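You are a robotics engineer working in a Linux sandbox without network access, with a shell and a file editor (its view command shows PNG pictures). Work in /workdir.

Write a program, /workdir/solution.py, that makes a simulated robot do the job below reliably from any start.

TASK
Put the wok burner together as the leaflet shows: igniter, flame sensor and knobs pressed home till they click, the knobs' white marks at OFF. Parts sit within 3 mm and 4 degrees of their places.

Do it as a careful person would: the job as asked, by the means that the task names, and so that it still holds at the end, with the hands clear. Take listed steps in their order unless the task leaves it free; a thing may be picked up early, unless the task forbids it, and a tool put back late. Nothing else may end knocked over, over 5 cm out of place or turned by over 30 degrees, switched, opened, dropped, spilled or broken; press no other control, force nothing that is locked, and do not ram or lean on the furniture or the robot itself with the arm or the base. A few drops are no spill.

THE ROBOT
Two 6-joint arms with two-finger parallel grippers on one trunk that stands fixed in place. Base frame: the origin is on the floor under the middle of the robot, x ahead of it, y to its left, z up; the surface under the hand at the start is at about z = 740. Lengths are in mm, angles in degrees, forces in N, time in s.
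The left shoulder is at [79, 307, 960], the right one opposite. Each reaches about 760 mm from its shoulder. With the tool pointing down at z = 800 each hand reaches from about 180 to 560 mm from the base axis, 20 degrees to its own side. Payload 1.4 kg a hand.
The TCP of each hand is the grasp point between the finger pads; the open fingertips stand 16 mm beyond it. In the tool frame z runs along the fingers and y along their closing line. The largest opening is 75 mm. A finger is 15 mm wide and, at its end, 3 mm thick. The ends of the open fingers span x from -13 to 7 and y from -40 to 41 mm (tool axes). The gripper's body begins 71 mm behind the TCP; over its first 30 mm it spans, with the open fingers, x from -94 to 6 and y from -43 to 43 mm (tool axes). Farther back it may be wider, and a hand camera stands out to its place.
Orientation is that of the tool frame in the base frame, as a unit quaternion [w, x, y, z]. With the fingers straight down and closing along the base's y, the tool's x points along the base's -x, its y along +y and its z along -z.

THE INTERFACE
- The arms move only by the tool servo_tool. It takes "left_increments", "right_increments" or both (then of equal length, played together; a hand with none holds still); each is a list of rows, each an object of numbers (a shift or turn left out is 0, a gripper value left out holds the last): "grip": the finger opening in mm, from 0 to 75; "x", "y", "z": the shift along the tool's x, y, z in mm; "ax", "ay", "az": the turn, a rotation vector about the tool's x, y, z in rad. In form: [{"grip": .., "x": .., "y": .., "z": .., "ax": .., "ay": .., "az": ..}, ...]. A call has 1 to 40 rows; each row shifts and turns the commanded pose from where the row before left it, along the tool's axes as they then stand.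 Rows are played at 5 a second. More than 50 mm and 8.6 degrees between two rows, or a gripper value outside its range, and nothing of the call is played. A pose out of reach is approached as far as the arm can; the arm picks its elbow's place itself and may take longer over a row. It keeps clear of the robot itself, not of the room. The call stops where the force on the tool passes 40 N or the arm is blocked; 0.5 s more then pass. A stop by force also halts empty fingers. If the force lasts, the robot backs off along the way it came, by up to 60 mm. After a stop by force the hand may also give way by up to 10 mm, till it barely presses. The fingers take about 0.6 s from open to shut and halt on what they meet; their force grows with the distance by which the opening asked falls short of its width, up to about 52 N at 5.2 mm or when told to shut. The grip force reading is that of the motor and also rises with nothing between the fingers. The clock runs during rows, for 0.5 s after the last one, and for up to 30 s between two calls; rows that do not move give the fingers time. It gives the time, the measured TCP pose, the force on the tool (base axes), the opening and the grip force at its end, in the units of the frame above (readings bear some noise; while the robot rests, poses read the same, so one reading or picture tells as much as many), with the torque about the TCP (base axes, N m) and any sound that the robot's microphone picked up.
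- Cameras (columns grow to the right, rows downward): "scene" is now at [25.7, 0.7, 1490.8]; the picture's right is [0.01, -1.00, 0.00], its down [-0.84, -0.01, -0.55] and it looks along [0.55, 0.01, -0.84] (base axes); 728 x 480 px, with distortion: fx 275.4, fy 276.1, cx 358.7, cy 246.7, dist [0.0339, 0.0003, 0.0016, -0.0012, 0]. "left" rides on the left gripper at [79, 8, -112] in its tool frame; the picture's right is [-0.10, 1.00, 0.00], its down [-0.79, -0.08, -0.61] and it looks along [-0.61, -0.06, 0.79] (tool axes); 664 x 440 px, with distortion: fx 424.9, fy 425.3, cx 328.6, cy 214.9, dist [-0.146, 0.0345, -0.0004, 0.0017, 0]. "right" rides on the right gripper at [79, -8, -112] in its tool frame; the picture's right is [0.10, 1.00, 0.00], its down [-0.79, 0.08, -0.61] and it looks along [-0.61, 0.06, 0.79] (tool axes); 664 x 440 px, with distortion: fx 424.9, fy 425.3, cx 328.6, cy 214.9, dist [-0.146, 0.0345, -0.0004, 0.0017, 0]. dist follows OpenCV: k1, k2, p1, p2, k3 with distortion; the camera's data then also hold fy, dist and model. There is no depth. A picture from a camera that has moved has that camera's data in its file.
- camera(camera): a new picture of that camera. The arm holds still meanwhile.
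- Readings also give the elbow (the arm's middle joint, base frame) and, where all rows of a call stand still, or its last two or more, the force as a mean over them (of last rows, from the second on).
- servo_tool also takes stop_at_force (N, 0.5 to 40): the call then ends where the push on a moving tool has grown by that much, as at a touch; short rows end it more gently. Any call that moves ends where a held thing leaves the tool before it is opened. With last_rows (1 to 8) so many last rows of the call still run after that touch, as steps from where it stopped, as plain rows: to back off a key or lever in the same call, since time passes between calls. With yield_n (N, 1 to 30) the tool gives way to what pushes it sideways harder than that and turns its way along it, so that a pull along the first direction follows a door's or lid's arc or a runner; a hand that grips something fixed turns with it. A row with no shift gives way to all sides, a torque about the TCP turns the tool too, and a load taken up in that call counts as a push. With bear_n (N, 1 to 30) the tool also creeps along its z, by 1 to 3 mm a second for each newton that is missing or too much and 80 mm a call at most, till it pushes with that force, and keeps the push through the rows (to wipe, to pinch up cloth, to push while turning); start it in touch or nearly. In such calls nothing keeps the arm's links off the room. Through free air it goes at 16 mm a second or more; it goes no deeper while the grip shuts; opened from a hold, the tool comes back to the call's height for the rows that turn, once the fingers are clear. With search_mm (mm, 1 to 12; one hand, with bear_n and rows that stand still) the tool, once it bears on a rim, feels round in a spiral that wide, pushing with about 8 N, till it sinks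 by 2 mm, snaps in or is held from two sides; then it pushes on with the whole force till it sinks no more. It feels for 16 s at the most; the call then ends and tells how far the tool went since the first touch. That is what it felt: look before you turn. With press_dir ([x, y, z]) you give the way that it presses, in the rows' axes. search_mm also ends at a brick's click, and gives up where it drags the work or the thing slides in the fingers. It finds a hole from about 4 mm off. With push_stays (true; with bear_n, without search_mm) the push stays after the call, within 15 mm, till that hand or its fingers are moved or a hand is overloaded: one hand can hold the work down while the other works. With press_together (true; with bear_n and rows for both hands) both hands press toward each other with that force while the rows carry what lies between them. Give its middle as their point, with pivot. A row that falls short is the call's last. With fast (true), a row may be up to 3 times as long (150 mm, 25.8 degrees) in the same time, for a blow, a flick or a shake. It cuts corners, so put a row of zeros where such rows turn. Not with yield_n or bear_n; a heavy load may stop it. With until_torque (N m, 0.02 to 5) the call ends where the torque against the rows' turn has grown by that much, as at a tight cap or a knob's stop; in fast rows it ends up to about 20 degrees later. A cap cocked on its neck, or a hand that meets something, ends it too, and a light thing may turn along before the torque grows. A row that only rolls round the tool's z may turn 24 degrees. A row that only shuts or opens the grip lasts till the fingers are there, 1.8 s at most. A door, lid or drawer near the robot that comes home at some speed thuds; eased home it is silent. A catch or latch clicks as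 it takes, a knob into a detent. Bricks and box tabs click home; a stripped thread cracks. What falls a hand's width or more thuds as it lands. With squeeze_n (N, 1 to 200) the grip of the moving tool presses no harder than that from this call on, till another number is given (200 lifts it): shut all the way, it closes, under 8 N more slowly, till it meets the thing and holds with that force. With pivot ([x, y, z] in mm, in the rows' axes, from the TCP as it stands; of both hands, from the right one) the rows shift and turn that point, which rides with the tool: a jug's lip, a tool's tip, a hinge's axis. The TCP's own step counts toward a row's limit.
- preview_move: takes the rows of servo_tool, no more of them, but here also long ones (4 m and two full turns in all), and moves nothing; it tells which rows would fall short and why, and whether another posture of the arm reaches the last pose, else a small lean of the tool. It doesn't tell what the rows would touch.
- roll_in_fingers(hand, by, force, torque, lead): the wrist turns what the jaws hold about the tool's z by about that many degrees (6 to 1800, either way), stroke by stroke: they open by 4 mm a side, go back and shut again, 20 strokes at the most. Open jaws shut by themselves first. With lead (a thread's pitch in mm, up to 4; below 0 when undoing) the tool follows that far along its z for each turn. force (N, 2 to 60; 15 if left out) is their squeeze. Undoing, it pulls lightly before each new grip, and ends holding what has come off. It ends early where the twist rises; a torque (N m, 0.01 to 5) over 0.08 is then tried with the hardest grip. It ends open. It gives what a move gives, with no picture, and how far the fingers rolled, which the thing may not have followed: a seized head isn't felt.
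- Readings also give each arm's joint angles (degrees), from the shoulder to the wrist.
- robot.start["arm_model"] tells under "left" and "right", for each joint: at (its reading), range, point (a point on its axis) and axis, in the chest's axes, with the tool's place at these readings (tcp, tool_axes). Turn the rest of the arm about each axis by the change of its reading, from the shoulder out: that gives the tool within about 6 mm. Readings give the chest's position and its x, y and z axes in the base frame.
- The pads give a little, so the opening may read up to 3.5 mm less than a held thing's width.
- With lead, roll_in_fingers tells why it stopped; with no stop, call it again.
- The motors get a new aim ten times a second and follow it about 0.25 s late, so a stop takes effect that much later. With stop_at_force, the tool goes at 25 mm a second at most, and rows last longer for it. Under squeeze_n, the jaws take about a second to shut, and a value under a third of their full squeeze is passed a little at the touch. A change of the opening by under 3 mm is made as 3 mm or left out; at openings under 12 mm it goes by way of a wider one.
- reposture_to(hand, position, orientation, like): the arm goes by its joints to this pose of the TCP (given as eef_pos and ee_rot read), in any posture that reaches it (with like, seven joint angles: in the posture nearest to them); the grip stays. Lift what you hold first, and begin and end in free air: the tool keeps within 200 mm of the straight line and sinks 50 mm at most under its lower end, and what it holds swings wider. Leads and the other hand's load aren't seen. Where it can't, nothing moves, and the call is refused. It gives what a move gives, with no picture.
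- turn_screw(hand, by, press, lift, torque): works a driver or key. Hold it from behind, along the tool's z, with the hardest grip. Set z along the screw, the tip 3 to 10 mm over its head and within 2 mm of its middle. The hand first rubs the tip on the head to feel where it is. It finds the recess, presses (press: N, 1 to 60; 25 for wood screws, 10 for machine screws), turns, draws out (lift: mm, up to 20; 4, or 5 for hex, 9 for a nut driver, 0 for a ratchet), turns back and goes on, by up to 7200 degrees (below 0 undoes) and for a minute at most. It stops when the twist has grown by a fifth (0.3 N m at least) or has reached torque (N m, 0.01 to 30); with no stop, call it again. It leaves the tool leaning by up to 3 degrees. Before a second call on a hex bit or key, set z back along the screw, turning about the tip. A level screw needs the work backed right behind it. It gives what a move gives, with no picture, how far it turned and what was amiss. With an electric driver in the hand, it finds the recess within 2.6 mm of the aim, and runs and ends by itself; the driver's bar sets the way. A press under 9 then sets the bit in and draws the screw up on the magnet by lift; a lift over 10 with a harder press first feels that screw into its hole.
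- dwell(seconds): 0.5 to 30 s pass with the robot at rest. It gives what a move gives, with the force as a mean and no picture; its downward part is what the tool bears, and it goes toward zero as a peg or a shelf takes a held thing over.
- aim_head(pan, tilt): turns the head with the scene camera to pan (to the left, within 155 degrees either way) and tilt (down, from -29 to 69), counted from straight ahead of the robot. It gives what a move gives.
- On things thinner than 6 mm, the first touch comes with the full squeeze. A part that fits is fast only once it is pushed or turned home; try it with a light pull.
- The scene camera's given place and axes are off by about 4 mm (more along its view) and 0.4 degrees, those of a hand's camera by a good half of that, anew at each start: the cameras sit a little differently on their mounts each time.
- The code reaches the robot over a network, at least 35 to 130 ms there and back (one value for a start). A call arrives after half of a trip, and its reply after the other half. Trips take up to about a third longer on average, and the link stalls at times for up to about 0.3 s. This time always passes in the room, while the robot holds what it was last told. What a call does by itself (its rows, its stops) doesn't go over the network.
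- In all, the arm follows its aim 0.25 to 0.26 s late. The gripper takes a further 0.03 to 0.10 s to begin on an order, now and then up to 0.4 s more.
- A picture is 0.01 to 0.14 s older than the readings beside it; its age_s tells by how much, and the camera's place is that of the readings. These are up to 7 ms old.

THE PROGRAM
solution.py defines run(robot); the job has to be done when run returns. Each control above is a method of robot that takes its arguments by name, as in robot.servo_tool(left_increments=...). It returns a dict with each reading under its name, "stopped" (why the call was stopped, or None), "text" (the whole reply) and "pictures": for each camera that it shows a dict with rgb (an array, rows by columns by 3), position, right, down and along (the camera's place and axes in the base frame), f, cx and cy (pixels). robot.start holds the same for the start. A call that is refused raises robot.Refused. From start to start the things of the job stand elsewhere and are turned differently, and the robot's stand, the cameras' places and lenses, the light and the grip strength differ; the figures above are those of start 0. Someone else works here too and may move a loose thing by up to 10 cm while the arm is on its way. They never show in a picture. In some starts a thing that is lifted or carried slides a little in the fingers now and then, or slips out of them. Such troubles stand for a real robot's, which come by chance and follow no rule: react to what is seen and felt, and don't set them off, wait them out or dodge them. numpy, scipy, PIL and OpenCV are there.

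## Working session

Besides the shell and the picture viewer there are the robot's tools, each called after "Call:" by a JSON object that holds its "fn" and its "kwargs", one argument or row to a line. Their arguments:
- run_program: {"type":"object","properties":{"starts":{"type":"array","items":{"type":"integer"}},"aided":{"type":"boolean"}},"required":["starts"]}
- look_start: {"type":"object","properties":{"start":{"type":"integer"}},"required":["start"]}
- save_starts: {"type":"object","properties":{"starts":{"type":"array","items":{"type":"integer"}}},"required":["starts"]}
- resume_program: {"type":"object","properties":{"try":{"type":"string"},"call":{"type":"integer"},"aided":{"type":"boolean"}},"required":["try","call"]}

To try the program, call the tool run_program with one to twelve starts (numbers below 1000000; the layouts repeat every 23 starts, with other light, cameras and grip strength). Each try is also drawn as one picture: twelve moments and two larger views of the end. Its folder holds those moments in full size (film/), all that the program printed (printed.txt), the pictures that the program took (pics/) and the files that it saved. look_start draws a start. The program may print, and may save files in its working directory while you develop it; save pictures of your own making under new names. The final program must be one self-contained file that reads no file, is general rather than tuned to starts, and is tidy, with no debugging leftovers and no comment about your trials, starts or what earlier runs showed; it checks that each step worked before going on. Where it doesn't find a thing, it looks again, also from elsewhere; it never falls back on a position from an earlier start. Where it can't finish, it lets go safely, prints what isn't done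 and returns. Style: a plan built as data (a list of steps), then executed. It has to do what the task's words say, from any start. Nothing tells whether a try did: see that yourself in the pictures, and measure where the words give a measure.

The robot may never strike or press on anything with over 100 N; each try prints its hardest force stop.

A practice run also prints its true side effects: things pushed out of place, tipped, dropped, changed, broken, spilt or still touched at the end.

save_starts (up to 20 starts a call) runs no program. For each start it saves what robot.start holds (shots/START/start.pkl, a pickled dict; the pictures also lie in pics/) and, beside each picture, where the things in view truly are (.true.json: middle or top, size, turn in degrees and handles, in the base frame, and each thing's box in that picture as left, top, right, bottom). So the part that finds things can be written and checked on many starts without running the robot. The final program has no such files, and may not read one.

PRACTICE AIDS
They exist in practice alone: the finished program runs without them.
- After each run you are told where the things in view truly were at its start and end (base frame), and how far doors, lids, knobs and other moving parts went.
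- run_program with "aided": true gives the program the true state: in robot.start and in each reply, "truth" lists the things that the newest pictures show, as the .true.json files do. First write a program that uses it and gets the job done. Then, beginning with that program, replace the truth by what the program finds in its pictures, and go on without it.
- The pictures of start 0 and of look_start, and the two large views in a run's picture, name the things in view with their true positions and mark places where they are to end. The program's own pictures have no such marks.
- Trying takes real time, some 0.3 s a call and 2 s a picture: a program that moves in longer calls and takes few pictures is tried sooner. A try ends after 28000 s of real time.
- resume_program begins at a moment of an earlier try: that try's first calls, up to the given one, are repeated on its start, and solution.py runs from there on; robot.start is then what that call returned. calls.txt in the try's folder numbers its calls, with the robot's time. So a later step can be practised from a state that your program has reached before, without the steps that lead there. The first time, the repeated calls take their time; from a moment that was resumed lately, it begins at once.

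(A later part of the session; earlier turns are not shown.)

```bash
cd /workdir && cat src/k_job.py
```

```text
# ---------------------------------------------------------------- the job

# A step is tried so many times; one that tidies up is done even when an earlier one has failed.
Step = namedtuple("Step", "name action arguments tries tidies", defaults=((), 3, False))
WORKING_DISTANCE = 430


class Job:
    def __init__(self, robot):
        self.scene = Scene(robot)
        self.mover, self.hands = self.scene.mover, Hands(self.scene)
        self.free_seats, self.fitted, self.base_home = list(SEATS), [], None

    def survey(self):
        self.scene.survey()
        self.base_home = self.scene.base.frame()

    def move_base(self, goal):
        scene = self.scene
        scene.find_base()
        for _ in range(3):
            off = gap(scene.base.frame(), goal)
            if math.hypot(*off[:2]) < 15 and abs(off[5]) < 0.1:
                return
            self.clear_hands()
            self.hands.slide_base(goal)
        raise Failed("the base does not come along")

    def draw_base_near(self):
        """The burner is out of reach where it stands, so the base is drawn in between the trays."""
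        x, y = np.mean([tray.frame()[:2, 3] for tray in self.scene.trays], axis=0)
        self.move_base(pose((max(x - 60, WORKING_DISTANCE), y, TABLE), yaw=90 * round(yaw_of(self.base_home) / 90)))

    def put_base_back(self):
        if self.base_home is not None:
            self.move_base(self.base_home)

    def site_of(self, seat):
        on = next((part for part, _ in self.fitted if part.kind is seat.on), self.scene.base)
        return Site(on, seat.local, seat.kind.entry)

    def is_seated(self, part, site):
        off, middle = self.hands.misplacement(part, site), part.shape.middle
        if np.linalg.norm((apply(off, middle) - middle)[:2]) > 4 + 4 * part.has_clicked:
            return False
        if part.kind.clicks:
            return part.has_clicked and (part.is_round or abs(yaw_of(off)) < 3.5)
        return off[2, 3] < 2.5 and tilt_of(off) < (3.5 if part.is_round else 6)

    def choose(self, seat, parts):
        """The part that is easiest to bring to the seat, and its first hop if it has one."""
        kind, site = seat.kind, self.site_of(seat)
        stops = [self.site_of(other) for other in self.free_seats if other.kind is kind is SUPPORT and other is not seat]
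        stops += [Site(self.scene.base, pose(spot, yaw=turn), 0) for spot in BARE_SPOTS for turn in range(0, 360, 30)
                  if not kind.is_round]
        stops += [site] * kind.clicks
        options = [(part, Planner(self.scene, part).first_hop(stops, site, by_relay)) for part in parts
                   for by_relay in {False, tilt_of(part.frame()) > 10}]
        return min(options, key=lambda option: option[1].cost if option[1] else math.inf)

    def fit(self, kind):
        """Brings a part of this kind to the farthest of its free seats; one that has been taken up goes first."""
        self.draw_base_near()
        seat = max((seat for seat in self.free_seats if seat.kind is kind),
                   key=lambda seat: self.scene.site_frame(self.site_of(seat))[:2, 3] @ [2, 1])
        parts = [part for part in self.scene.parts if part.kind is kind and all(part is not done for done, _ in self.fitted)]
        site = self.site_of(seat)
        for _ in range(6):
            known = self.scene.find([part for part in parts if part.was_taken] or parts)
            if self.is_seated(known[0], site):
                return self.count_in(known[0], seat)
            part, hop = self.choose(seat, known)
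            if not hop:
                self.hands.draw_nearer(part)
                continue
            self.hands.carry(part, hop)
            if hop.is_last and part in self.scene.things and not self.is_seated(part, site):
                self.scene.confirm(part)
        raise Failed("it does not come to sit in its place")

    def count_in(self, part, seat):
        base = self.scene.base
        part.put(base, inv(base.frame()) @ self.scene.site_frame(self.site_of(seat)),
                 sigmas((0.7, 0.7, 0.2), (0.2, 0.2, 2 * (not part.is_round))))
        self.fitted.append((part, seat))
        self.free_seats = [other for other in self.free_seats if other is not seat]

    def clear_hands(self):
        for arm in self.mover.arms:
            self.mover.park(arm)


def build_plan(job):
    return [Step("find the base and the parts", job.survey),
            Step("draw the base near", job.draw_base_near),
            *(Step(f"fit the {seat.kind.name}", job.fit, (seat.kind,), tries=6) for seat in SEATS),
            Step("put the base back", job.put_base_back, tidies=True),
            Step("clear the hands", job.clear_hands, tidies=True)]


def execute(job, step):
    for _ in range(step.tries):
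        try:
            step.action(*step.arguments)
            return True
        except Failed as trouble:
            print(f"Trying to {step.name}: {trouble}.")
            with contextlib.suppress(Failed):
                job.clear_hands()
    return False


def run(robot):
    job, not_done = Job(robot), []
    for step in build_plan(job):
        if (not_done and not step.tidies) or not execute(job, step):
            not_done.append(step.name)
    print("Not done: " + ", ".join(not_done) if not_done else "The burner is put together.")
```

```bash
cd /workdir && cat src/h_fallen.py src/h_scene.py
```

```text
# ---------------------------------------------------------------- making out a part that has fallen

# A picture with the camera's pose, and the other shapes in the camera's frame.
View = namedtuple("View", "picture camera others")
# A pose with a rating from 0 to 1; of two that rate alike, the one that explains more edges has more merit.
Finding = namedtuple("Finding", "rating frame merit", defaults=(0.0, None, 0.0))


class Relief:
    """The heights of the table and the things on it, in cells of 2 mm: drawn a little narrow, and without overhangs."""

    def __init__(self, things):
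        heights = np.full((1000, 600), TABLE, np.float32)
        solids = [apply(thing.frame(), solid.edges()[:, :3]) for thing in things for solid in thing.shape.solids
                  if solid is not SUPPORT_ARM]
        for points in sorted(solids, key=lambda points: points[:, 2].max()):
            cv2.fillConvexPoly(heights, cv2.convexHull(self.cells(points)), points[:, 2].max())
        self.heights = cv2.erode(heights, np.ones((5, 5), np.uint8))

    @staticmethod
    def cells(points):
        return ((points[..., :2] + (0, 1000)) / 2).clip(0, (599, 999)).astype(np.int32)

    def drop(self, points):
        """How far a set of points, or each of several sets, sinks till it rests."""
        column, line = np.moveaxis(self.cells(points), -1, 0)
        return (points[..., 2] - self.heights[line, column]).min(-1)


def grid(centre, radius, step):
    return np.mgrid[-radius:radius:step, -radius:radius:step, 0:1].reshape(3, -1).T + (*centre[:2], 0)


def tiles(places, size):
    """The places, in groups that lie close together."""
    labels = (places[:, :2] - places[:, :2].min(0, initial=1e6)) // size @ [100, 1]
    return [places[labels == label] for label in np.unique(labels)]


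def attitudes(kind, step):
    """The ways in which a part may lie, `step` degrees apart. A plain tube is the same either way up."""
    tilts = range(0, 91 if len(kind.shape.solids) == 1 else 181, step)
    angles = [(turn, tilt, spin) for tilt in tilts for turn in (ANY_TURN if tilt % 180 or not kind.is_round else [0])
              for spin in (range(0, 360, step) if tilt % 180 and not kind.is_round else [0])]
    return Rotation.from_euler("ZYZ", angles, degrees=True).as_matrix()


def best_nudge(views, shape, frame, twists, depth):
    """The nudge of the frame at which the shape suits the colours of all views best."""
    ratings = np.mean([picture.rate(shape, inv(camera) @ frame, twists @ turned(camera), depth)
                       for picture, camera, _ in views], axis=0)
    return Finding(ratings.max(), nudged(frame, twists[ratings.argmax()]))


def resting_poses(views, kind, relief, centre, radius, turn_step):
    """For each attitude, the place around the centre at which the part would rest and suit the views best."""
    shape, step, rated = kind.shape, np.clip(kind.shape.reach / 8, 3, 6), []
    for spots, axes in itertools.product(tiles(grid(centre, radius, step), 120), attitudes(kind, turn_step)):
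        places = spots - axes @ shape.middle
        places[:, 2] -= relief.drop(places[:, None] + shape.points[::2] @ axes.T)
        middle = places.mean(0)
        rated.append(best_nudge(views, shape, pose(middle, axes), np.c_[places - middle, 0 * places], 0.7 * step))
    return rated


def polished(views, shape, frame):
    """The best of ever smaller random nudges."""
    draws, best = np.random.default_rng(0).normal(size=(4, 400, 6)) * sigmas(4, 10), Finding(frame=frame)
    for scale, twists in zip((1, 0.7, 0.5, 0.3), draws):
        twists = carried(scale * twists.T, -best.frame[:3, :3] @ shape.middle).T
        best = best_nudge(views, shape, best.frame, np.vstack([np.zeros(6), twists]), 1 + 3 * scale)
    return best


def distinct(findings, shape, way, count, least=0.3):
    """The poses of so many of the best findings, each at least that far from the better ones."""
    kept, marks = [], [shape.middle, (0, 0, 0), (0, 0, shape.top)]
    for rating, frame, _ in sorted(findings, key=lambda finding: -finding.rating):
        if rating > least and len(kept) < count and all(
                np.linalg.norm(apply(frame, marks) - apply(other, marks), axis=1).max() > way for other in kept):
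            kept.append(frame)
    return kept


def settle(views, shape, relief, guess):
    """Fits the shape's edges to all views from a guess. It counts against a pose that it does not rest on anything."""
    belief = Belief()
    trial, eye, ratings, evidence = Thing(belief, shape), Thing(belief, None), [], 1.0
    for _ in range(2):
        trial.put(belief, guess, np.zeros(6))
        trial.loosen(sigmas(3, 8), shape.middle)
        for picture, camera, others in views:
            eye.put(belief, camera, sigmas(0.7, 0.1))
            trial.learn(eye, trial.fit(picture, eye, others))
        guess = trial.frame()
    for picture, camera, others in views:
        eye.put(belief, camera, sigmas(0.7, 0.1))
        fit = trial.fit(picture, eye, others)
        ratings += [fit.score, picture.rate(shape, fit.frame, np.zeros((1, 6)), 2, 0.25)[0]]
        evidence += fit.evidence
    rating = np.mean(ratings) - 0.04 * np.clip(abs(relief.drop(apply(guess, shape.points))) - 1.5, 0, 5)
    return Finding(rating, guess, rating + 0.3 * math.log(evidence))


def tipped_poses(shape, frame, relief):
    """Where a part that was let go at this pose may have come to lean."""
    frames = [frame @ pose((way, 0, 0), rot([0, tilt, 0])) for tilt in (-0.4, -0.2, 0) for way in range(-40, 30, 8)]
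    return [shifted(frame, -relief.drop(apply(frame, shape.points)) * UP) for frame in frames]


def make_out(views, kind, relief, spot, hints):
    """How the part lies near the spot."""
    shape = kind.shape
    guesses = distinct(resting_poses(views, kind, relief, spot, 0.75 * shape.reach + 8, 30), shape, 10, 60)
    guesses = distinct([polished(views, shape, guess) for guess in guesses], shape, 6, 10)
    if kind is KNOB:
        guesses += [guess @ pose(yaw=180) for guess in guesses[:3]]
    return max((settle(views, shape, relief, guess) for guess in guesses + hints), key=lambda found: found.merit,
               default=Finding())


# ---------------------------------------------------------------- seeing

GLIMPSED, SEEN, LIKELY, SURE, CERTAIN = 0.25, 0.5, 0.65, 0.75, 0.88
# Where to look, from a tray's middle, and how far the hand is turned.
FIRST_VIEWS = [(-70, 0, 0), (80, 70, -20), (80, -70, 20)]
LATER_VIEWS = [(220, 70, -15), (220, -70, 15), (-110, 0, 0), (0, 170, 0), (0, -170, 0), (300, 0, 0)]
AROUND = [(0, 0, 0), (0, 80, -25), (0, -80, 25), (100, 0, 0), (-100, 0, 0)]
# The turn and the least lean of the hand for a close look at a fallen part.
CLOSE_VIEWS, CLOSE, FARTHEST = [(-40, 0), (0, 25), (40, 0)], 290, 730
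# What a held part may have done: how far it has slid down, how much it may differ from that, and how unlikely it is.
FAST = 0, sigmas((0.15, 0.1, 0.15), 0.4), 1
SLIDES = [(way, sigmas((2, 0.3, 3), (0.8, 6, 0.8)), 1.2) for way in (0, 7, 14, 21)]
LYING_FLAT = sigmas((30, 30, 0.3), (0.2, 0.2, 15))


def views_from(place, offsets, distance=370):
    return [(place[:2] + (x, y), distance, turn) for x, y, turn in offsets]


class Scene:
    """The things that have been found, kept up to date from the hands' cameras."""

    def __init__(self, robot):
        self.robot, self.belief = robot, Belief()
        self.mover = Mover(robot, self.belief)
        self.things, self.trays, self.base = [], [], Thing(self.belief, BASE)
        self.parts = [Thing(self.belief, seat.kind.stored or seat.kind.shape, seat.kind) for seat in SEATS]

    def floor(self, places):
        """The height of the table or tray at these places."""
        heights = np.full(len(places), TABLE)
        for tray in self.trays:
            inside = (np.abs(apply(inv(tray.frame()), places)[:, :2]) < TRAY_HALF).all(1)
            heights[inside] = TABLE + TRAY_FLOOR
        return heights

    def table_edge(self):
        return min([tray.frame()[0, 3] - TRAY_TO_EDGE for tray in self.trays], default=0)

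    def site_frame(self, site):
        return pose(site.on.frame()[:3, 3], self.base.frame()[:3, :3]) @ site.local

    def surroundings(self, arm, but=None):
        to_camera, other = inv(arm.camera.frame()), self.mover.other(arm)
        return ([(hand_shadow(round(arm.opening)), inv(arm.camera.local()))]
                + [(shape, to_camera @ other.frame()) for shape in (HAND, hand_shadow(round(other.opening)))]
                + [(thing.shape, to_camera @ thing.frame()) for thing in self.things if thing is not but])

    def forget(self, thing):
        self.things = [other for other in self.things if other is not thing]

    def track(self, picture, arm, thing, others, least=SEEN):
        """Corrects the thing's pose if the picture shows it; gives how many edges speak for it."""
        fit = thing.fit(picture, arm.camera, others)
        thing.score = fit.score if fit.count >= 10 else None
        if fit.count >= 10 and fit.score > least:
            thing.learn(arm.camera, fit)
        return fit.evidence

    def watchers(self, arm, part):
        """The hands to look with. The one that holds a support sees it edge on, so the waiting one helps."""
        return [other for other in self.mover.parked if other is not arm and part.kind is SUPPORT] + [arm]

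    def track_load(self, arm, may_slide):
        """A held part counts as fast in the fingers unless the pictures are clearly against that."""
        part, belief, outcomes = arm.load, self.belief, []
        views = [(self.look(eye, but=part), eye) for eye in (self.watchers(arm, part) if may_slide else [arm])]
        anchor, mean, covariance, about = part.anchor, belief.mean, belief.covariance, inv(part.local())[:3, 3]
        for way, play, doubt in [FAST, *SLIDES * may_slide]:
            part.anchor = shifted(anchor, -way * arm.frame()[2, :3] * (1, 0, 1))
            belief.mean, belief.covariance = mean.copy(), covariance.copy()
            part.loosen(play, about)
            evidence = sum(self.track(picture, eye, part, self.surroundings(eye, part), GLIMPSED) for picture, eye in views)
            outcomes.append(((evidence + 25) / doubt, part.anchor, belief.mean, belief.covariance))
        _, part.anchor, belief.mean, belief.covariance = max(outcomes, key=lambda outcome: outcome[0])

    def look(self, arm, gripping=False, faint=None, but=None):
        """Takes a picture and updates all that it shows; `faint` is a thing that is expected to show poorly."""
        picture = Picture(self.robot.camera(camera=arm.side)["pictures"][arm.side])
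        picture.mask(hand_shadow(round(arm.opening)).solids, inv(arm.camera.local()))
        if not gripping and not arm.load:
            arm.fingers.shape = finger_borders(arm.opening)
            self.track(picture, arm, arm.fingers, [], SURE)
        to_camera, in_view = inv(arm.camera.frame()), []
        for thing in self.things:
            if thing is not arm.load and thing is not but:
                thing.score = None
                points = apply(to_camera @ thing.frame(), thing.shape.points)
                points = points[picture.contains(points)]
                if len(points) > 10:
                    in_view.append(((1 / points[:, 2]).sum(), thing))
        for _, thing in sorted(in_view, key=lambda pair: -pair[0]):
            if thing.parent is self.belief:
                thing.loosen(sigmas((0.15, 0.15, 0), (0, 0, 3 / thing.shape.reach)))
            least = GLIMPSED if thing is faint else CERTAIN if thing.shape is TRAY else SEEN
            self.track(picture, arm, thing, self.surroundings(arm, thing), least)
        return picture

    def look_at(self, place, distance, turn=0, least_lean=0):
        """Looks at a place from about that far with the nearer hand, as steeply as it can; gives the picture and arm."""
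        arm = self.mover.arms[int(place[1] < self.mover.middle)]
        self.mover.park(self.mover.other(arm))
        self.mover.shut(arm)
        is_close = distance <= CLOSE
        place = np.array([*place, TABLE][:3])
        sight = arm.camera.local()[:3, :3] @ unit(np.array([0, -0.28 if is_close else -0.1, 1]))
        for share, lean in itertools.product((1, 0.5, 0), range(least_lean, 40 if is_close else 60, 5)):
            tool = tool_pose((0, 0, 0), arm.outward(place) + share * turn, lean)
            way = tool[:3, :3] @ sight
            tool[:3, 3] = place - apply(tool, arm.camera.local()[:3, 3]) - distance * way
            tool[:3, 3] += max(TRAVEL_HEIGHT - tool[2, 3], 0) * (way / way[2] if is_close else UP)
            if arm.chain.inverse(tool) is not None:
                break
        with contextlib.suppress(Failed):
            self.mover.travel(arm, tool)
        return self.look(arm), arm

    def guesses(self, picture, arm, shape, centre, radius, turns):
        """Upright poses around the centre at which the picture's colours suit the shape, best first."""
        to_camera, step = inv(arm.camera.frame()), np.clip(shape.reach / 13, 2.5, 8)
        places, rated = grid(centre, radius, step), []
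        places[:, 2] = TABLE if shape.reach > 100 else self.floor(places)
        places = places[(places[:, 0] > self.table_edge()) & picture.contains(apply(to_camera, places + shape.middle[2] * UP))]
        for spots in tiles(places, 50 * step):
            twists = np.c_[(spots - spots.mean(0)) @ to_camera[:3, :3].T, 0 * spots]
            for turn in turns:
                ratings = picture.rate(shape, to_camera @ pose(spots.mean(0), yaw=turn), twists, 0.9 * step)
                rated += [(ratings[k], spots[k], turn) for k in np.argsort(-ratings)[:25] if ratings[k] > 0.35]
        kept = []
        for _, spot, turn in sorted(rated, key=lambda entry: -entry[0]):
            turns_there = [its for other, its in kept if np.linalg.norm(spot - other) <= 3 * step]
            if len(turns_there) < 4 and all(abs(wrap(turn - its)) > 30 for its in turns_there):
                kept.append((spot, turn))
                yield pose(spot, yaw=turn)

    def is_taken(self, shape, frame):
        """Whether the shape would stand inside a known thing."""
        return any(clearance(shape, frame, thing.shape, thing.frame()) < -2.5 or (
            shape is thing.shape and math.dist(apply(frame, shape.middle), thing.middle()) < 0.6 * shape.reach)
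            for thing in self.things if (thing.shape is TRAY) == (shape is TRAY) and not (shape is BASE and thing.was_taken))

    def weigh(self, picture, arm, thing, guess):
        """Fits a thing from a guess in the camera's frame; gives how convincing that is, and the fit."""
        shape, place = thing.shape, arm.camera.frame() @ guess
        level = pose((*place[:2, 3], TABLE if shape.reach > 100 else self.floor(place[None, :3, 3])[0]), yaw=yaw_of(place))
        thing.put(self.belief, level, LYING_FLAT * [1, 1, 1, 1, 1, not thing.is_round])
        fit = picture.fit(shape, *thing.expected(arm.camera), self.surroundings(arm), guess, 12 if shape is TRAY else 5)
        if fit.count < 0.55 * shape.contour(fit.frame).is_outline.sum():
            return 0.0, fit
        return (fit.score + picture.rate(shape, fit.frame, np.zeros((1, 6)), 1.5 + shape.reach / 100)[0]) / 2, fit

    def search(self, picture, arm, things, centre, radius, least):
        """Seeks things in the picture, around the centre; those that are there join the known things, best first."""
        options, to_camera = [], inv(arm.camera.frame())
        for shape, thing in {thing.shape: thing for thing in things}.items():
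            turns = [0] if thing.is_round else range(0, 180 if shape is TRAY else 360, 6 if shape.reach > 100 else 12)
            guesses = (guess for guess in self.guesses(picture, arm, shape, centre, radius, turns)
                       if not self.is_taken(shape, guess))
            guesses = list(itertools.islice(guesses, 2 + 4 * sum(other.shape is shape for other in things)))
            if thing.kind and not thing.is_round:
                guesses += [guess @ pose(shape.middle * (2, 2, 0), yaw=180) for guess in guesses]
            options += [(*self.weigh(picture, arm, thing, to_camera @ guess), shape) for guess in guesses]
        for rating, fit, shape in sorted(options, key=lambda option: -option[0]):
            thing = next((thing for thing in things if thing.shape is shape and thing not in self.things), None)
            frame = arm.camera.frame() @ fit.frame
            is_inside = np.abs(frame[:2, 3] - centre).max() < radius - 5
            if thing and rating > SEEN and is_inside and not self.is_taken(shape, frame):
                thing.score, fit = self.weigh(picture, arm, thing, fit.frame)
                is_astray = thing.kind not in (None, KNOB) and not thing.was_seen and thing.anchor[2, 3] == TABLE
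                if thing.score > least + 0.1 * is_astray:
                    thing.was_seen = True
                    thing.learn(arm.camera, fit)
                    self.things.append(thing)

    def seek(self, wanted, place, distance, turn=0, least=SURE):
        """Searches a place for those of the things that are not known; a doubtful part gets a closer look."""
        missing = [thing for thing in wanted if thing not in self.things]
        self.search(*self.look_at(place, distance, turn), missing, place, 0.5 * distance, least)
        for part in [thing for thing in missing if thing in self.things and thing.kind and thing.score < CERTAIN]:
            if distance > CLOSE:
                self.forget(part)
                self.seek(wanted, part.frame()[:2, 3], CLOSE, least=least)

    def find_large(self, thing, near):
        for least, shift in itertools.product((SURE, LIKELY), ((0, 0), (0, 110), (0, -110), (90, 0), (-90, 0))):
            self.seek([thing], np.add(near, shift), 480, least=least)
            if thing in self.things:
                return
        raise Failed("the base or a tray is nowhere to be seen")

    def find_base(self):
        if self.base not in self.things:
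            self.find_large(self.base, self.base.frame()[:2, 3])

    def show_base(self, side):
        """Each hand's readings are off in their own way; they are tied together when both have seen the base."""
        for aside in (1, 70, 140):
            self.look_at((self.base.frame()[0, 3], self.mover.middle + side * aside), 480)
            if (self.base.score or 0) > SEEN:
                return
        raise Failed("the hands do not agree on where the base is")

    def survey(self):
        """Finds the trays, the base, and the parts that are in plain view."""
        for arm in self.mover.arms[len(self.trays):]:
            tray = Thing(self.belief, TRAY)
            self.find_large(tray, arm.chain.points[0][:2] + (420, 40))
            self.trays.append(tray)
        x, self.mover.middle = np.mean([tray.frame()[:2, 3] for tray in self.trays], axis=0)
        self.find_large(self.base, (x + 140, self.mover.middle - 1))
        for side in (-1, 1):
            self.show_base(side)
        for tray in self.trays:
            for view in views_from(tray.frame()[:2, 3], FIRST_VIEWS):
                self.seek(self.parts, *view)

    def view_for(self, part, *viewpoint):
        """A view in which the known things that might pass for the part are masked."""
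        picture, arm = self.look_at(*viewpoint)
        camera, looks = arm.camera.frame(), (BLACK, part.shape.solids[0].look)
        for thing in self.things:
            picture.mask([solid for solid in thing.shape.solids if solid.look in looks], inv(camera) @ thing.frame())
        return View(picture, camera, self.surroundings(arm))

    def confirm(self, part):
        """Measures the part anew in close looks from two sides, and forgets it unless they show it."""
        scores = []
        part.loosen(sigmas(1.5, (2, 2, 2 * (not part.is_round))), part.shape.middle)
        for view in CLOSE_VIEWS[::2]:
            self.look_at(part.middle(), CLOSE, *view)
            scores.append(part.score or 0)
        if np.mean(scores) < SEEN:
            self.forget(part)

    def suspects(self, part, views, relief):
        """The spots at which the fallen part may lie, with likely poses: under where it last was, and what views show."""
        shape = part.shape
        hints = tipped_poses(shape, part.frame(), relief)
        spots = [np.mean([apply(hint, shape.middle) for hint in hints], axis=0)]
        yield spots[0], hints
        for place, distance, turn in views:
            view = [self.view_for(part, place, distance, turn)]
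            guesses = distinct(resting_poses(view, part.kind, relief, place, distance / 2, 90), shape, shape.reach, 12)
            for guess in distinct([polished(view, shape, guess) for guess in guesses], shape, 2 * shape.reach, 3, 0.6):
                spot = apply(guess, shape.middle)
                is_near = any(math.hypot(*(spot - arm.chain.points[0])[:2]) < FARTHEST for arm in self.mover.arms)
                if is_near and spot[0] > self.table_edge() and np.linalg.norm(spot - spots, axis=1).min() > 0.6 * shape.reach:
                    spots.append(spot)
                    yield spot, []

    def recover(self, part, views):
        """Seeks a part that has fallen: it may lie any way up and on other things, most likely near where it last was."""
        best, relief = Finding(SEEN), Relief(self.things)
        for spot, hints in self.suspects(part, views, relief):
            found = make_out([self.view_for(part, spot, CLOSE, *view) for view in CLOSE_VIEWS], part.kind, relief, spot, hints)
            nearness = math.exp(-math.hypot(*(spot - part.frame()[:3, 3])[:2]) / 150)
            best = max(best, found._replace(rating=found.rating + 0.25 * nearness - 0.1), key=lambda found: found.rating)
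            if best.rating > SURE:
                break
        if best.frame is not None:
            part.put(self.belief, best.frame, np.zeros(6))
            part.loosen(sigmas(1.5, 2.5), part.shape.middle)
            self.things.append(part)

    def find(self, parts):
        """Gives those of the parts whose place is known; looks where they last were, and all around, for at least one."""
        views = [view for part in parts if part.was_seen for view in views_from(part.frame()[:2, 3], AROUND, 330)]
        for offsets in (LATER_VIEWS[:3], FIRST_VIEWS + LATER_VIEWS[3:]):
            views += [view for tray in self.trays[::-1] for view in views_from(tray.frame()[:2, 3], offsets)]
        views += views_from(self.base.frame()[:2, 3], LATER_VIEWS[:3] + FIRST_VIEWS)
        if parts[0].was_taken and parts[0] not in self.things:
            self.recover(parts[0], sorted(views, key=lambda view: np.linalg.norm(view[0] - parts[0].frame()[:2, 3])))
        for (wanted, least), view in itertools.product([(self.parts, SURE), (parts, LIKELY)], views):
            if not any(part in self.things or part.was_taken for part in parts):
                self.seek(wanted, *view, least)
        known = [part for part in parts if part in self.things]
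        if not known:
            raise Failed(f"the {parts[0].kind.name} is nowhere to be seen")
        return known
```

```bash
cd /workdir && cat src/i_planner.py
```

```text
# ---------------------------------------------------------------- choosing arms and grips

# A site for a part: the thing that it lies on, its pose from there in the base's axes, and how deep the part sinks in.
Site = namedtuple("Site", "on local entry")
# A hop carries a part to a site: `hold` is the tool's pose on the part, `spin` the part's turn on the site. A `relay`
# is the hop of the other hand that picks the part up and holds it out.
Hop = namedtuple("Hop", "cost arm grip hold site spin is_last relay", defaults=(None, np.eye(4), False, None))
HOP_COST, GRIP_PLAY, BACK_OFF, KEEP_OFF = 5.0, 16, 60, 150
MEETING_PLACES = [(350, 0, 0), (430, 0, 0)]


def backed(tool, way):
    return tool @ pose((0, 0, -way))


def strain(arm, tool):
    """Straight wrists and bent elbows work best."""
    joints = arm.chain.inverse(tool)
    if joints is None:
        return math.inf
    swivel, _, elbow, _, yaw, roll = np.degrees(joints)
    excess = [(60 - elbow) / 12, (swivel - 50) / 8, (abs(yaw - 90) - 55) / 10, abs(roll) / 70, (abs(roll) - 100) / 5]
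    return np.square(np.maximum(excess, 0)).sum()


def awkwardness(arm, tool):
    """So does a steep hand."""
    lean, bank = np.degrees([math.atan2(-tool[2, 0], -tool[2, 2]), math.asin(np.clip(tool[2, 1], -1, 1))])
    return strain(arm, tool) + ((lean - 10) / 25) ** 2 + (bank / 20) ** 2


def hands_clash(offer, grip, hold):
    """Whether two hands get in each other's way while one comes to the part and the other leaves it."""
    def states(width, tool):
        return [(finger_bulk(width), tool)] + [(finger_bulk(width + GRIP_PLAY), backed(tool, way)) for way in (0, 20, BACK_OFF)]

    giver, taker = states(offer.grip.width, offer.hold), states(grip.width, hold)
    return any(clearance(*one, *other) < 1.5 or clearance(HAND, one[1], HAND, other[1]) < 15
               or clearance(HAND, one[1], *other) < 8 or clearance(*one, HAND, other[1]) < 8
               for one, other in [(giver[0], state) for state in taker] + [(state, taker[0]) for state in giver[1:]])


class Planner:
    """Finds the easiest way for a part to its seat, by way of stops where it is taken anew."""

    def __init__(self, scene, part):
        self.scene, self.part = scene, part
        self.obstacles = [(thing.shape, thing.frame()) for thing in scene.things if thing is not part]
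        self.spins = [pose(yaw=turn) for turn in (ANY_TURN if part.is_round else [0])]

    def room(self, shape, frame, more=()):
        above_table = apply(frame, shape.points)[:, 2].min() - TABLE
        return min([above_table] + [clearance(shape, frame, *obstacle) for obstacle in [*self.obstacles, *more]])

    def crowding(self, arm, grip, tool, part_frame):
        """The cost of working near other things or where the hand had trouble; infinite if it can't come and go."""
        ways = [arm.nearest(backed(tool, way)) for way in (0, 20, BACK_OFF + 5)]
        ends = [arm.chain.inverse(arm.reading_for(shifted(tool, rise * UP))) for rise in (0, self.part.kind.entry + 6)]
        if any(way is None for way in ways + ends):
            return math.inf
        part, fingers = [(self.part.shape, part_frame)], finger_bulk(grip.width + GRIP_PLAY)
        hand_room, finger_room = (min(self.room(shape, way, part) for way in ways) for shape in (HAND, fingers))
        if hand_room < 1 or finger_room < 0.3:
            return math.inf
        offs = [np.square(gap(tool, other) / sigmas(60, 15)) for its_arm, other in self.part.mishaps if its_arm is arm]
        mishaps = sum(2.5 * math.exp(-off[:3].sum()) + 5 * math.exp(-off.sum()) for off in offs)
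        return (max(20 - hand_room, 0) / 9) ** 2 + max(2 - finger_room, 0) ** 2 + mishaps

    def hazard(self, stop):
        """The cost of standing the part down there: somewhere new, held steady, and well away from the table's edge."""
        frame = self.scene.site_frame(stop)
        off = inv(frame) @ self.part.frame()
        if np.linalg.norm(off[:3, 3]) < 8 and tilt_of(off) < 10 and (self.part.is_round or abs(yaw_of(off)) < 10):
            return math.inf
        if not stop.entry and self.room(self.part.kind.shape, shifted(frame, 3 * UP)) < 2:
            return math.inf
        return (not stop.entry) + max(120 - (frame[0, 3] - self.scene.table_edge()), 0) / 30

    def offers(self):
        """A few different ways to pick up a fallen part as it lies."""
        frame, shape, offers = self.part.frame(), self.part.shape, []
        holds = [(pinch, depth, spin @ hold) for pinch in self.part.kind.pinches for depth in (3, 8)
                 for hold in pinch_poses(pinch, depth) for spin in self.spins if (frame @ spin @ hold)[2, 2] < -0.5]
        options = [Hop(awkwardness(arm, frame @ hold) + 3 / depth, arm, pinch, hold)
                   for arm in self.scene.mover.arms for pinch, depth, hold in holds]
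        for hop in sorted((hop for hop in options if hop.cost < math.inf), key=lambda hop: hop.cost):
            is_new = all(hop.arm is not other.arm or hop.grip is not other.grip
                         or np.linalg.norm(gap(hop.hold, other.hold)[3:]) > 0.5 for other in offers)
            if is_new and len(offers) < 12 and clearance(finger_bulk(hop.grip.width + 8), hop.hold, shape, np.eye(4)) > 0:
                cost = hop.cost + self.crowding(hop.arm, hop.grip, frame @ hop.hold, frame)
                offers += [hop._replace(cost=cost)] * bool(cost < math.inf)
        return offers

    def meetings(self, offer, arm, hold):
        """The offer with each of the sites in the air at which both hands can hold the part, each from its own side."""
        across = unit(offer.hold[:3, 2] - hold[:3, 2]) * np.sign(arm.chain.points[0, 1])
        ahead = unit(np.cross(across, offer.hold[:3, 0]))
        axes = np.array([ahead, across, np.cross(ahead, across)])
        points = np.vstack([self.part.shape.points, apply(hold, HAND.points), apply(offer.hold, HAND.points)])
        for place, sweep in itertools.product(MEETING_PLACES, range(0, 360, 30)):
            frame = pose(place, rot([0, math.radians(sweep), 0]) @ axes)
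            frame[2, 3] = TRAVEL_HEIGHT - apply(frame, points)[:, 2].min()
            cost = strain(offer.arm, frame @ offer.hold)
            if cost < math.inf:
                cost += (strain(arm, frame @ hold) + strain(arm, backed(frame @ hold, KEEP_OFF))) / 2
                site = Site(self.scene.base, inv(self.scene.base.frame()) @ frame, 0)
                yield offer._replace(cost=offer.cost + cost + (frame[2, 3] - TRAVEL_HEIGHT) / 50, site=site)

    def relay(self, offers, arm, grip, hold):
        """The easiest way for the other hand to bring the part to this hold; None if there is none."""
        facing = [offer for offer in offers if offer.arm is not arm and offer.hold[:3, 2] @ hold[:3, 2] < 0.3]
        meetings = [hop for offer in facing if not hands_clash(offer, grip, hold)
                    for hop in self.meetings(offer, arm, hold) if hop.cost < math.inf]
        return min(meetings, key=lambda hop: hop.cost, default=None)

    def tug(self):
        """How fingertips can pull a far knob nearer by its bar, which turns into line as they close: arm, hold, way."""
        frame, options = self.part.frame(), []
        for arm, tip, turn, lean, roll in itertools.product(
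                self.scene.mover.arms, BAR_TIPS, range(-20, 25, 5), range(30, 62, 2), range(-30, 45, 15)):
            spot = apply(frame, tip.spot)
            tool = tool_pose(spot, arm.outward(spot) + turn, lean) @ pose(yaw=roll) @ pose(-pad_spot(3))
            askew = math.degrees(math.acos(min(abs(tool[:3, 1] @ frame[:3, tip.axis]), 1)))
            if askew < 50 and arm.chain.inverse(arm.reading_for(tool)) is not None:
                room = self.room(HAND, tool)
                options += [((askew / 15) ** 2 + (max(15 - room, 0) / 4) ** 2, arm, tip, tool)] * bool(room > 1)
        if not options:
            raise Failed("no hand can get at it")
        _, arm, tip, tool = min(options, key=lambda option: option[0])
        return Hop(0, arm, tip._replace(width=tip.width + 10), inv(frame) @ tool)

    def first_hop(self, stops, seat, by_relay=False):
        """The first hop of the best route, with the cost of the whole route; None if there is no route."""
        stops = [stop for stop in stops if self.hazard(stop) < math.inf]
        kind, spins, sites = self.part.kind, self.spins, [None, *stops, seat]
        frames = [self.part.frame()] + [self.scene.site_frame(site) for site in sites[1:]]
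        holds = [(arm, grip, lean, grip_pose(grip, turn, lean)) for arm in self.scene.mover.arms
                 for grip in kind.grips for turn in grip.turns for lean in range(-15, 60, 5)]
        costs = np.array([[[awkwardness(arm, frame @ spin @ hold) for spin in spins]
                           for arm, _, _, hold in holds] for frame in frames])
        costs[1:-1] += np.array([self.hazard(site) for site in stops]).reshape(-1, 1, 1)
        if kind.clicks:  # it takes a straight push, and a knob's turn is best seen along its bar
            costs[-1] += np.array([[(lean / 14) ** 2 + 15 * (kind is KNOB) * hold[Y, Y] ** 2] for _, _, lean, hold in holds])
        checked, relays = set(), {}
        if by_relay:
            offers, costs[0] = self.offers(), math.inf
            for (k, (arm, grip, lean, hold)), spin in itertools.product(enumerate(holds), range(0, len(spins), 2)):
                if lean % 15 == 0 and (relay := self.relay(offers, arm, grip, spins[spin] @ hold)):
                    relays[k, spin], costs[0, k, spin] = relay, relay.cost + HOP_COST
                    checked.add((0, k, spin))
        while True:
            best = costs.min(2)
            hops = best[:, None] + best[None] + HOP_COST
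            if by_relay and kind is KNOB:  # its mark has to be seen first
                hops[0, [site is seat for site in sites]] = math.inf
            totals, previous = shortest_path(hops.min(2), indices=0, return_predecessors=True)
            if math.isinf(totals[-1]):
                return None
            node, choices = len(sites) - 1, []
            while node:
                k = hops[previous[node], node].argmin()
                choices += [(end, k, costs[end, k].argmin()) for end in (node, previous[node])]
                node = previous[node]
            if checked.issuperset(choices):
                break
            for node, k, spin in set(choices) - checked:
                arm, grip, _, hold = holds[k]
                costs[node, k, spin] += self.crowding(arm, grip, frames[node] @ spins[spin] @ hold, frames[node])
            checked.update(choices)
        (node, k, put), (_, _, taken) = choices[-2:]
        arm, grip, _, hold = holds[k]
        return Hop(totals[-1], arm, grip, spins[taken] @ hold, sites[node], spins[put] @ inv(spins[taken]),
                   node == len(sites) - 1, relays.get((k, taken)))
```

```bash
cd /workdir && cat src/j_hands.py
```

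```text
# ---------------------------------------------------------------- handling

SLIDING_FORCES, RUBBING_FORCE, PRESS_FORCES = (9.0, 24.0), 4.0, (8, 14, 20, 26, 32)
DIP, TUG = math.radians(5), 65


class Hands:
    """Takes, puts and presses things."""

    def __init__(self, scene):
        self.scene, self.mover = scene, scene.mover

    def reach_round(self, arm, thing, hold, grip):
        """Brings the open fingers to where they hold the thing, looking on the way."""
        def tool_at(way):
            tool = backed(thing.frame() @ hold, way)
            return tool if arm.nearest(tool) is None else arm.nearest(tool)

        self.mover.grip(arm, grip.width + GRIP_PLAY)
        self.mover.travel(arm, tool_at(BACK_OFF))
        for way, tolerance in ((20, 2.0), (0, 0.8)):
            is_faint = thing.was_missed or not way
            self.scene.look(arm, faint=thing if is_faint else None)
            if (thing.score or 0) < (GLIMPSED if is_faint else SEEN) and not isinstance(thing.parent, Arm):
                thing.was_missed = True
                raise Failed("it does not seem to be where it was")
            self.mover.steer(arm, tool_at(way), tolerance)

    def pinch(self, arm, grip):
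        self.mover.grip(arm, 0)
        if not grip.width - 4.5 < arm.opening < grip.width + 2:
            raise Failed("the fingers did not close on it squarely")

    def take(self, part, hop):
        """Grips the part; gives the hop that would put it back."""
        arm, scene = hop.arm, self.scene
        self.mover.park(self.mover.other(arm), part.frame())
        self.reach_round(arm, part, hop.hold, hop.grip)
        part.was_taken, self.mover.last_taken = True, part
        self.pinch(arm, hop.grip)
        if part.shape is part.kind.stored:
            holder = Thing(scene.belief, Shape(part.shape.solids[-1:]))
            holder.put(part, np.eye(4), np.zeros(6))
            holder.attach(scene.belief)
            scene.things.append(holder)
            part.shape = part.kind.shape
        part.loosen(sigmas((0.7, 0.7, 0.2), (0.7, 0.7, 2 * (not part.is_round))))
        scene.look(arm, gripping=True)
        carrier = min([scene.base, *scene.trays], key=lambda thing: np.linalg.norm(gap(thing.frame(), part.frame())[:3]))
        origin = Site(carrier, self.misplacement(part, Site(carrier, np.eye(4), 0)), part.kind.entry)
        part.attach(arm)
        arm.load = part
        return hop._replace(site=origin, spin=np.eye(4), is_last=False)

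    def hand_over(self, part, hop):
        """The hand that has picked the part up holds it out, the other takes it, and the empty one withdraws."""
        leaving, taker = hop, hop.arm
        self.bring(part, hop.relay, 0)
        try:
            self.mover.travel(taker, backed(part.frame() @ hop.hold, KEEP_OFF))
            self.reach_round(taker, part, hop.hold, hop.grip)
            self.pinch(taker, hop.grip)
            part.attach(taker)
            part.loosen(sigmas(1.5, 2), part.shape.middle)
            leaving, hop.relay.arm.load, taker.load = hop.relay, None, part
        finally:
            self.release(leaving.arm, leaving.grip, KEEP_OFF)
            self.mover.park(leaving.arm)

    def misplacement(self, part, site):
        """The part's pose from the site."""
        return inv(self.scene.site_frame(site)) @ part.frame()

    def check_load(self, arm, may_slide=False):
        if arm.opening < 3:
            raise Failed("it has slipped out of the fingers")
        self.scene.track_load(arm, may_slide)

    def tool_over(self, part, hop, height):
        return shifted(self.scene.site_frame(hop.site) @ hop.spin, height * UP) @ inv(part.local())

    def bring(self, part, hop, height):
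        """Lifts the held part, carries it to that height over the site, and sees how it lies in the fingers."""
        other, tool = self.mover.other(hop.arm), self.tool_over(part, hop, height)
        self.mover.glide(hop.arm, shifted(hop.arm.aim, (part.kind.entry + 10) * UP), 5)
        self.mover.park(other, tool)
        self.mover.travel(hop.arm, tool)
        self.mover.park(other)
        self.check_load(hop.arm, may_slide=True)
        part.has_clicked = False

    def hover(self, part, hop):
        """Brings the held part to just above where it enters the site."""
        self.bring(part, hop, hop.site.entry + 45)
        if self.scene.base.score is not None and self.scene.base.score < GLIMPSED:
            self.scene.forget(self.scene.base)
            self.scene.find_base()
            self.bring(part, hop, hop.site.entry + 45)
        self.mover.steer(hop.arm, self.tool_over(part, hop, hop.site.entry + 9), 1.5)
        self.check_load(hop.arm)
        self.mover.steer(hop.arm, self.tool_over(part, hop, hop.site.entry + 3), 0.7)

    def corners(self, part, hop):
        """The corners of a square foot, each with the hop that dips it into the slot first; the easiest first."""
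        planner = Planner(self.scene, part)

        def effort(dipped):
            tool = self.tool_over(part, dipped, hop.site.entry)
            return awkwardness(hop.arm, hop.arm.reading_for(tool)) - min(planner.room(HAND, tool), 20) / 5

        corners = [np.array([x, y, 0]) for x in (-1, 1) for y in (-1, 1)]
        dips = [hop._replace(spin=pose(1.8 * UP - corner * (4, 2.5, 0), rot(DIP * np.cross(UP, corner)))) for corner in corners]
        return sorted(zip(corners, dips), key=lambda pair: effort(pair[1]))

    def is_down(self, part, site):
        """Whether the part is deep and straight enough in the site to be let go or pressed."""
        off = self.misplacement(part, site)
        is_askew = part.kind is KNOB and site.entry and abs(yaw_of(off)) > 2.5
        return -5 < off[2, 3] < np.clip(site.entry - 2, 2.5, 5.5) and math.hypot(*off[:2, 3]) < 4 and not is_askew

    def sink(self, part, hop, corner):
        """Lowers the held part into the site. On the rim it is rubbed towards the dipped corner, or else the middle."""
        arm, axes = hop.arm, self.scene.site_frame(hop.site)[:3, :3]
        rim = shifted(arm.aim, (hop.site.entry - 2 - self.misplacement(part, hop.site)[2, 3]) * UP)
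        bottom = nudged(arm.aim, gap(arm.frame(), self.tool_over(part, hop, -2)))
        if corner is None:
            self.mover.glide(arm, bottom, 3)
            self.check_load(arm)
            if self.is_down(part, hop.site):
                return
            ways = [unit(self.misplacement(part, hop.site)[:3, 3] * (-1, -1, 0))]
        else:
            ways = [corner * (0, 1, 0), corner * (1, 0.3, 0)]
        for way in [0 * UP] + ways:
            self.mover.glide(arm, arm.leaning(shifted(rim, 3 * axes @ way), RUBBING_FORCE * axes @ way - 2.5 * UP), 4)
        self.mover.glide(arm, bottom if corner is None else arm.leaning(bottom, axes @ corner), 4)
        if not self.is_down(part, hop.site):
            self.mover.play({arm: [arm.leaning(bottom, 1.5 * heading(turn) - 3 * UP) for turn in range(0, 400, 40)] + [bottom]})
        self.check_load(arm)

    def press(self, part, hop):
        """Presses harder and harder till the part clicks."""
        arm = hop.arm
        tool = arm.reading_for(self.tool_over(part, hop, -1))
        for force in PRESS_FORCES:
            if not part.has_clicked:
                self.mover.glide(arm, arm.leaning(tool, -force * UP), 8)
        self.mover.relax(arm)

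    def put(self, part, hop):
        """Carries the held part to the site and sets it in."""
        if not self.is_down(part, hop.site):
            entries = self.corners(part, hop)[:2] if part.kind is SUPPORT and hop.site.entry else [(None, hop)] * 2
            for corner, approach in 2 * entries:
                self.hover(part, approach)
                self.sink(part, hop, corner)
                if self.is_down(part, hop.site):
                    break
            else:
                raise Failed("it does not go in")
        if part.kind.clicks and hop.is_last:
            self.press(part, hop)

    def lower(self, arm):
        """Lowers a part that hangs in the air till it or the hand rests on something."""
        part = arm.load
        points = np.vstack([apply(part.frame(), part.shape.points), apply(arm.frame(), HAND.points)])
        height = Relief([thing for thing in self.scene.things if thing is not part]).drop(points)
        if height > 5:
            self.mover.glide(arm, shifted(arm.aim, -height * UP), 10)

    def release(self, arm, grip, way=BACK_OFF):
        """Lets go of what the hand holds, backs away from it, and sees whether it has stayed."""
        part = arm.load
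        if part and arm.opening >= 3:
            with contextlib.suppress(Failed):
                self.lower(arm)
        with contextlib.suppress(Failed):
            self.mover.relax(arm)
        arm.load = None
        if part:
            part.attach(self.scene.base)
            part.loosen(sigmas(1.0, (1.5, 1.5, 1.5 * (not part.is_round))))
            if arm.opening < 3:
                self.scene.forget(part)
                return
        self.mover.grip(arm, grip.width + GRIP_PLAY)
        self.mover.glide(arm, backed(arm.reading, 20), 6)
        self.mover.glide(arm, backed(arm.aim, way - 20), 15)
        for eye in self.scene.watchers(arm, part) if part else [arm]:
            self.scene.look(eye)
            if part and part.score is not None:
                if part.score < (GLIMPSED if eye is arm else SEEN) and not part.has_clicked:
                    self.scene.confirm(part)
                break

    def draw_nearer(self, part):
        """Pulls a knob that is too far off to be taken towards the arm."""
        try:
            if part.kind is not KNOB:
                raise Failed("no hand can take it")
            hop = Planner(self.scene, part).tug()
            arm, part.was_taken = hop.arm, True
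            self.mover.park(self.mover.other(arm), part.frame())
            try:
                self.reach_round(arm, part, hop.hold, hop.grip)
                self.mover.grip(arm, 0)
                outward = heading(arm.outward(part.frame()[:3, 3]))
                self.mover.glide(arm, nudged(arm.aim, np.r_[3 * UP - TUG * outward, 0.2 * np.cross(UP, outward)]), 4)
                part.put(self.scene.belief, shifted(part.frame(), -TUG * outward), np.zeros(6))
            finally:
                self.mover.grip(arm, hop.grip.width + GRIP_PLAY)
                self.mover.glide(arm, shifted(arm.reading, 30 * UP), 8)
        finally:
            self.scene.forget(part)

    def drag_base(self, goal):
        """Slides the base in both hands, which lift a little and match their force to its friction."""
        base, arms = self.scene.base, self.mover.arms
        start = base.frame()
        holds, way = [inv(start) @ arm.frame() for arm in arms], gap(start, goal)[:3]
        length, forces = np.linalg.norm(way), [SLIDING_FORCES[0] * unit(way) for _ in arms]

        def felt():
            hands, held = np.array([arm.frame()[:3, 3] for arm in arms]), np.array([hold[:3, 3] for hold in holds])
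            turn = rot(UP * angle_about(UP, held[1] - held[0], hands[1] - hands[0]))
            return pose((*(hands.mean(0) - turn @ held.mean(0))[:2], TABLE), turn)

        try:
            progress = [0.0] * 3
            for _ in range(8 + int(length / 15)):
                done = gap(start, felt())[:3] @ unit(way)
                if done > length + 2 or 20 < done < progress[-3] + 3:
                    break
                progress.append(done)
                tools = [between(start, goal)(min(done + 22, length + 7) / length) @ hold for hold in holds]
                aims = [arm.leaning(arm.reading_for(tool), force + 0.3 * np.linalg.norm(force) * UP)
                        for arm, tool, force in zip(arms, tools, forces)]
                self.mover.play({arm: [between(arm.aim, aim)(k / 8) for k in range(1, 9)] for arm, aim in zip(arms, aims)})
                forces = [force + 0.12 * gap(arm.frame(), tool)[:3] * [1, 1, 0] for arm, tool, force in zip(arms, tools, forces)]
                forces = [unit(force) * min(np.linalg.norm(force), SLIDING_FORCES[1]) for force in forces]
        finally:
            self.mover.play({arm: [between(arm.aim, arm.reading)(k / 10) for k in range(1, 11)] for arm in arms})
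            base.put(self.scene.belief, felt(), sigmas((5, 5, 0.3), (0.2, 0.2, 2)))
        for arm in arms:
            self.scene.look(arm, gripping=True)

    def slide_base(self, goal):
        """Takes the base by its two near slots, one in each hand, and slides it to the goal."""
        base, used = self.scene.base, []
        slots = sorted(sorted(SLOTS, key=lambda slot: (goal @ slot)[0, 3])[:2], key=lambda slot: -(goal @ slot)[1, 3])
        try:
            for arm, slot in zip(self.mover.arms, slots):
                used.append(arm)
                self.reach_round(arm, base, slot @ grip_pose(SLOT_GRIP, 180, 45), SLOT_GRIP)
                self.pinch(arm, SLOT_GRIP)
            for _ in range(2):
                if np.linalg.norm(gap(base.frame(), goal)[:3]) > 10:
                    self.drag_base(goal)
        except Failed:
            if (base.score or 0) < SEEN:
                self.scene.forget(base)
            raise
        finally:
            for arm in used:
                self.mover.grip(arm, SLOT_GRIP.width + GRIP_PLAY)
            for arm in used:
                self.release(arm, SLOT_GRIP)

    def carry(self, part, hop):
        """Makes one hop. A part that can't go there is put back, and one that can't be taken is looked for anew."""
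        first, back = hop.relay or hop, None
        arm, tool = first.arm, part.frame() @ first.hold
        try:
            back = self.take(part, first)
            if hop.relay:
                self.hand_over(part, hop)
            arm, tool = hop.arm, self.scene.site_frame(hop.site) @ hop.spin @ hop.hold
            self.put(part, hop)
        except Failed:
            part.mishaps.append((arm, tool))
            if back and back.arm.load and back.arm.opening >= 3 and not (part.has_clicked or self.is_down(part, hop.site)):
                self.put(part, back)
            raise
        finally:
            holder = hop if hop.arm.load else first
            self.release(holder.arm, holder.grip)
            if not part.was_taken:
                self.scene.forget(part)
            elif not back:
                self.scene.confirm(part)
        if hop.relay and part.kind is KNOB:
            self.scene.forget(part)
```

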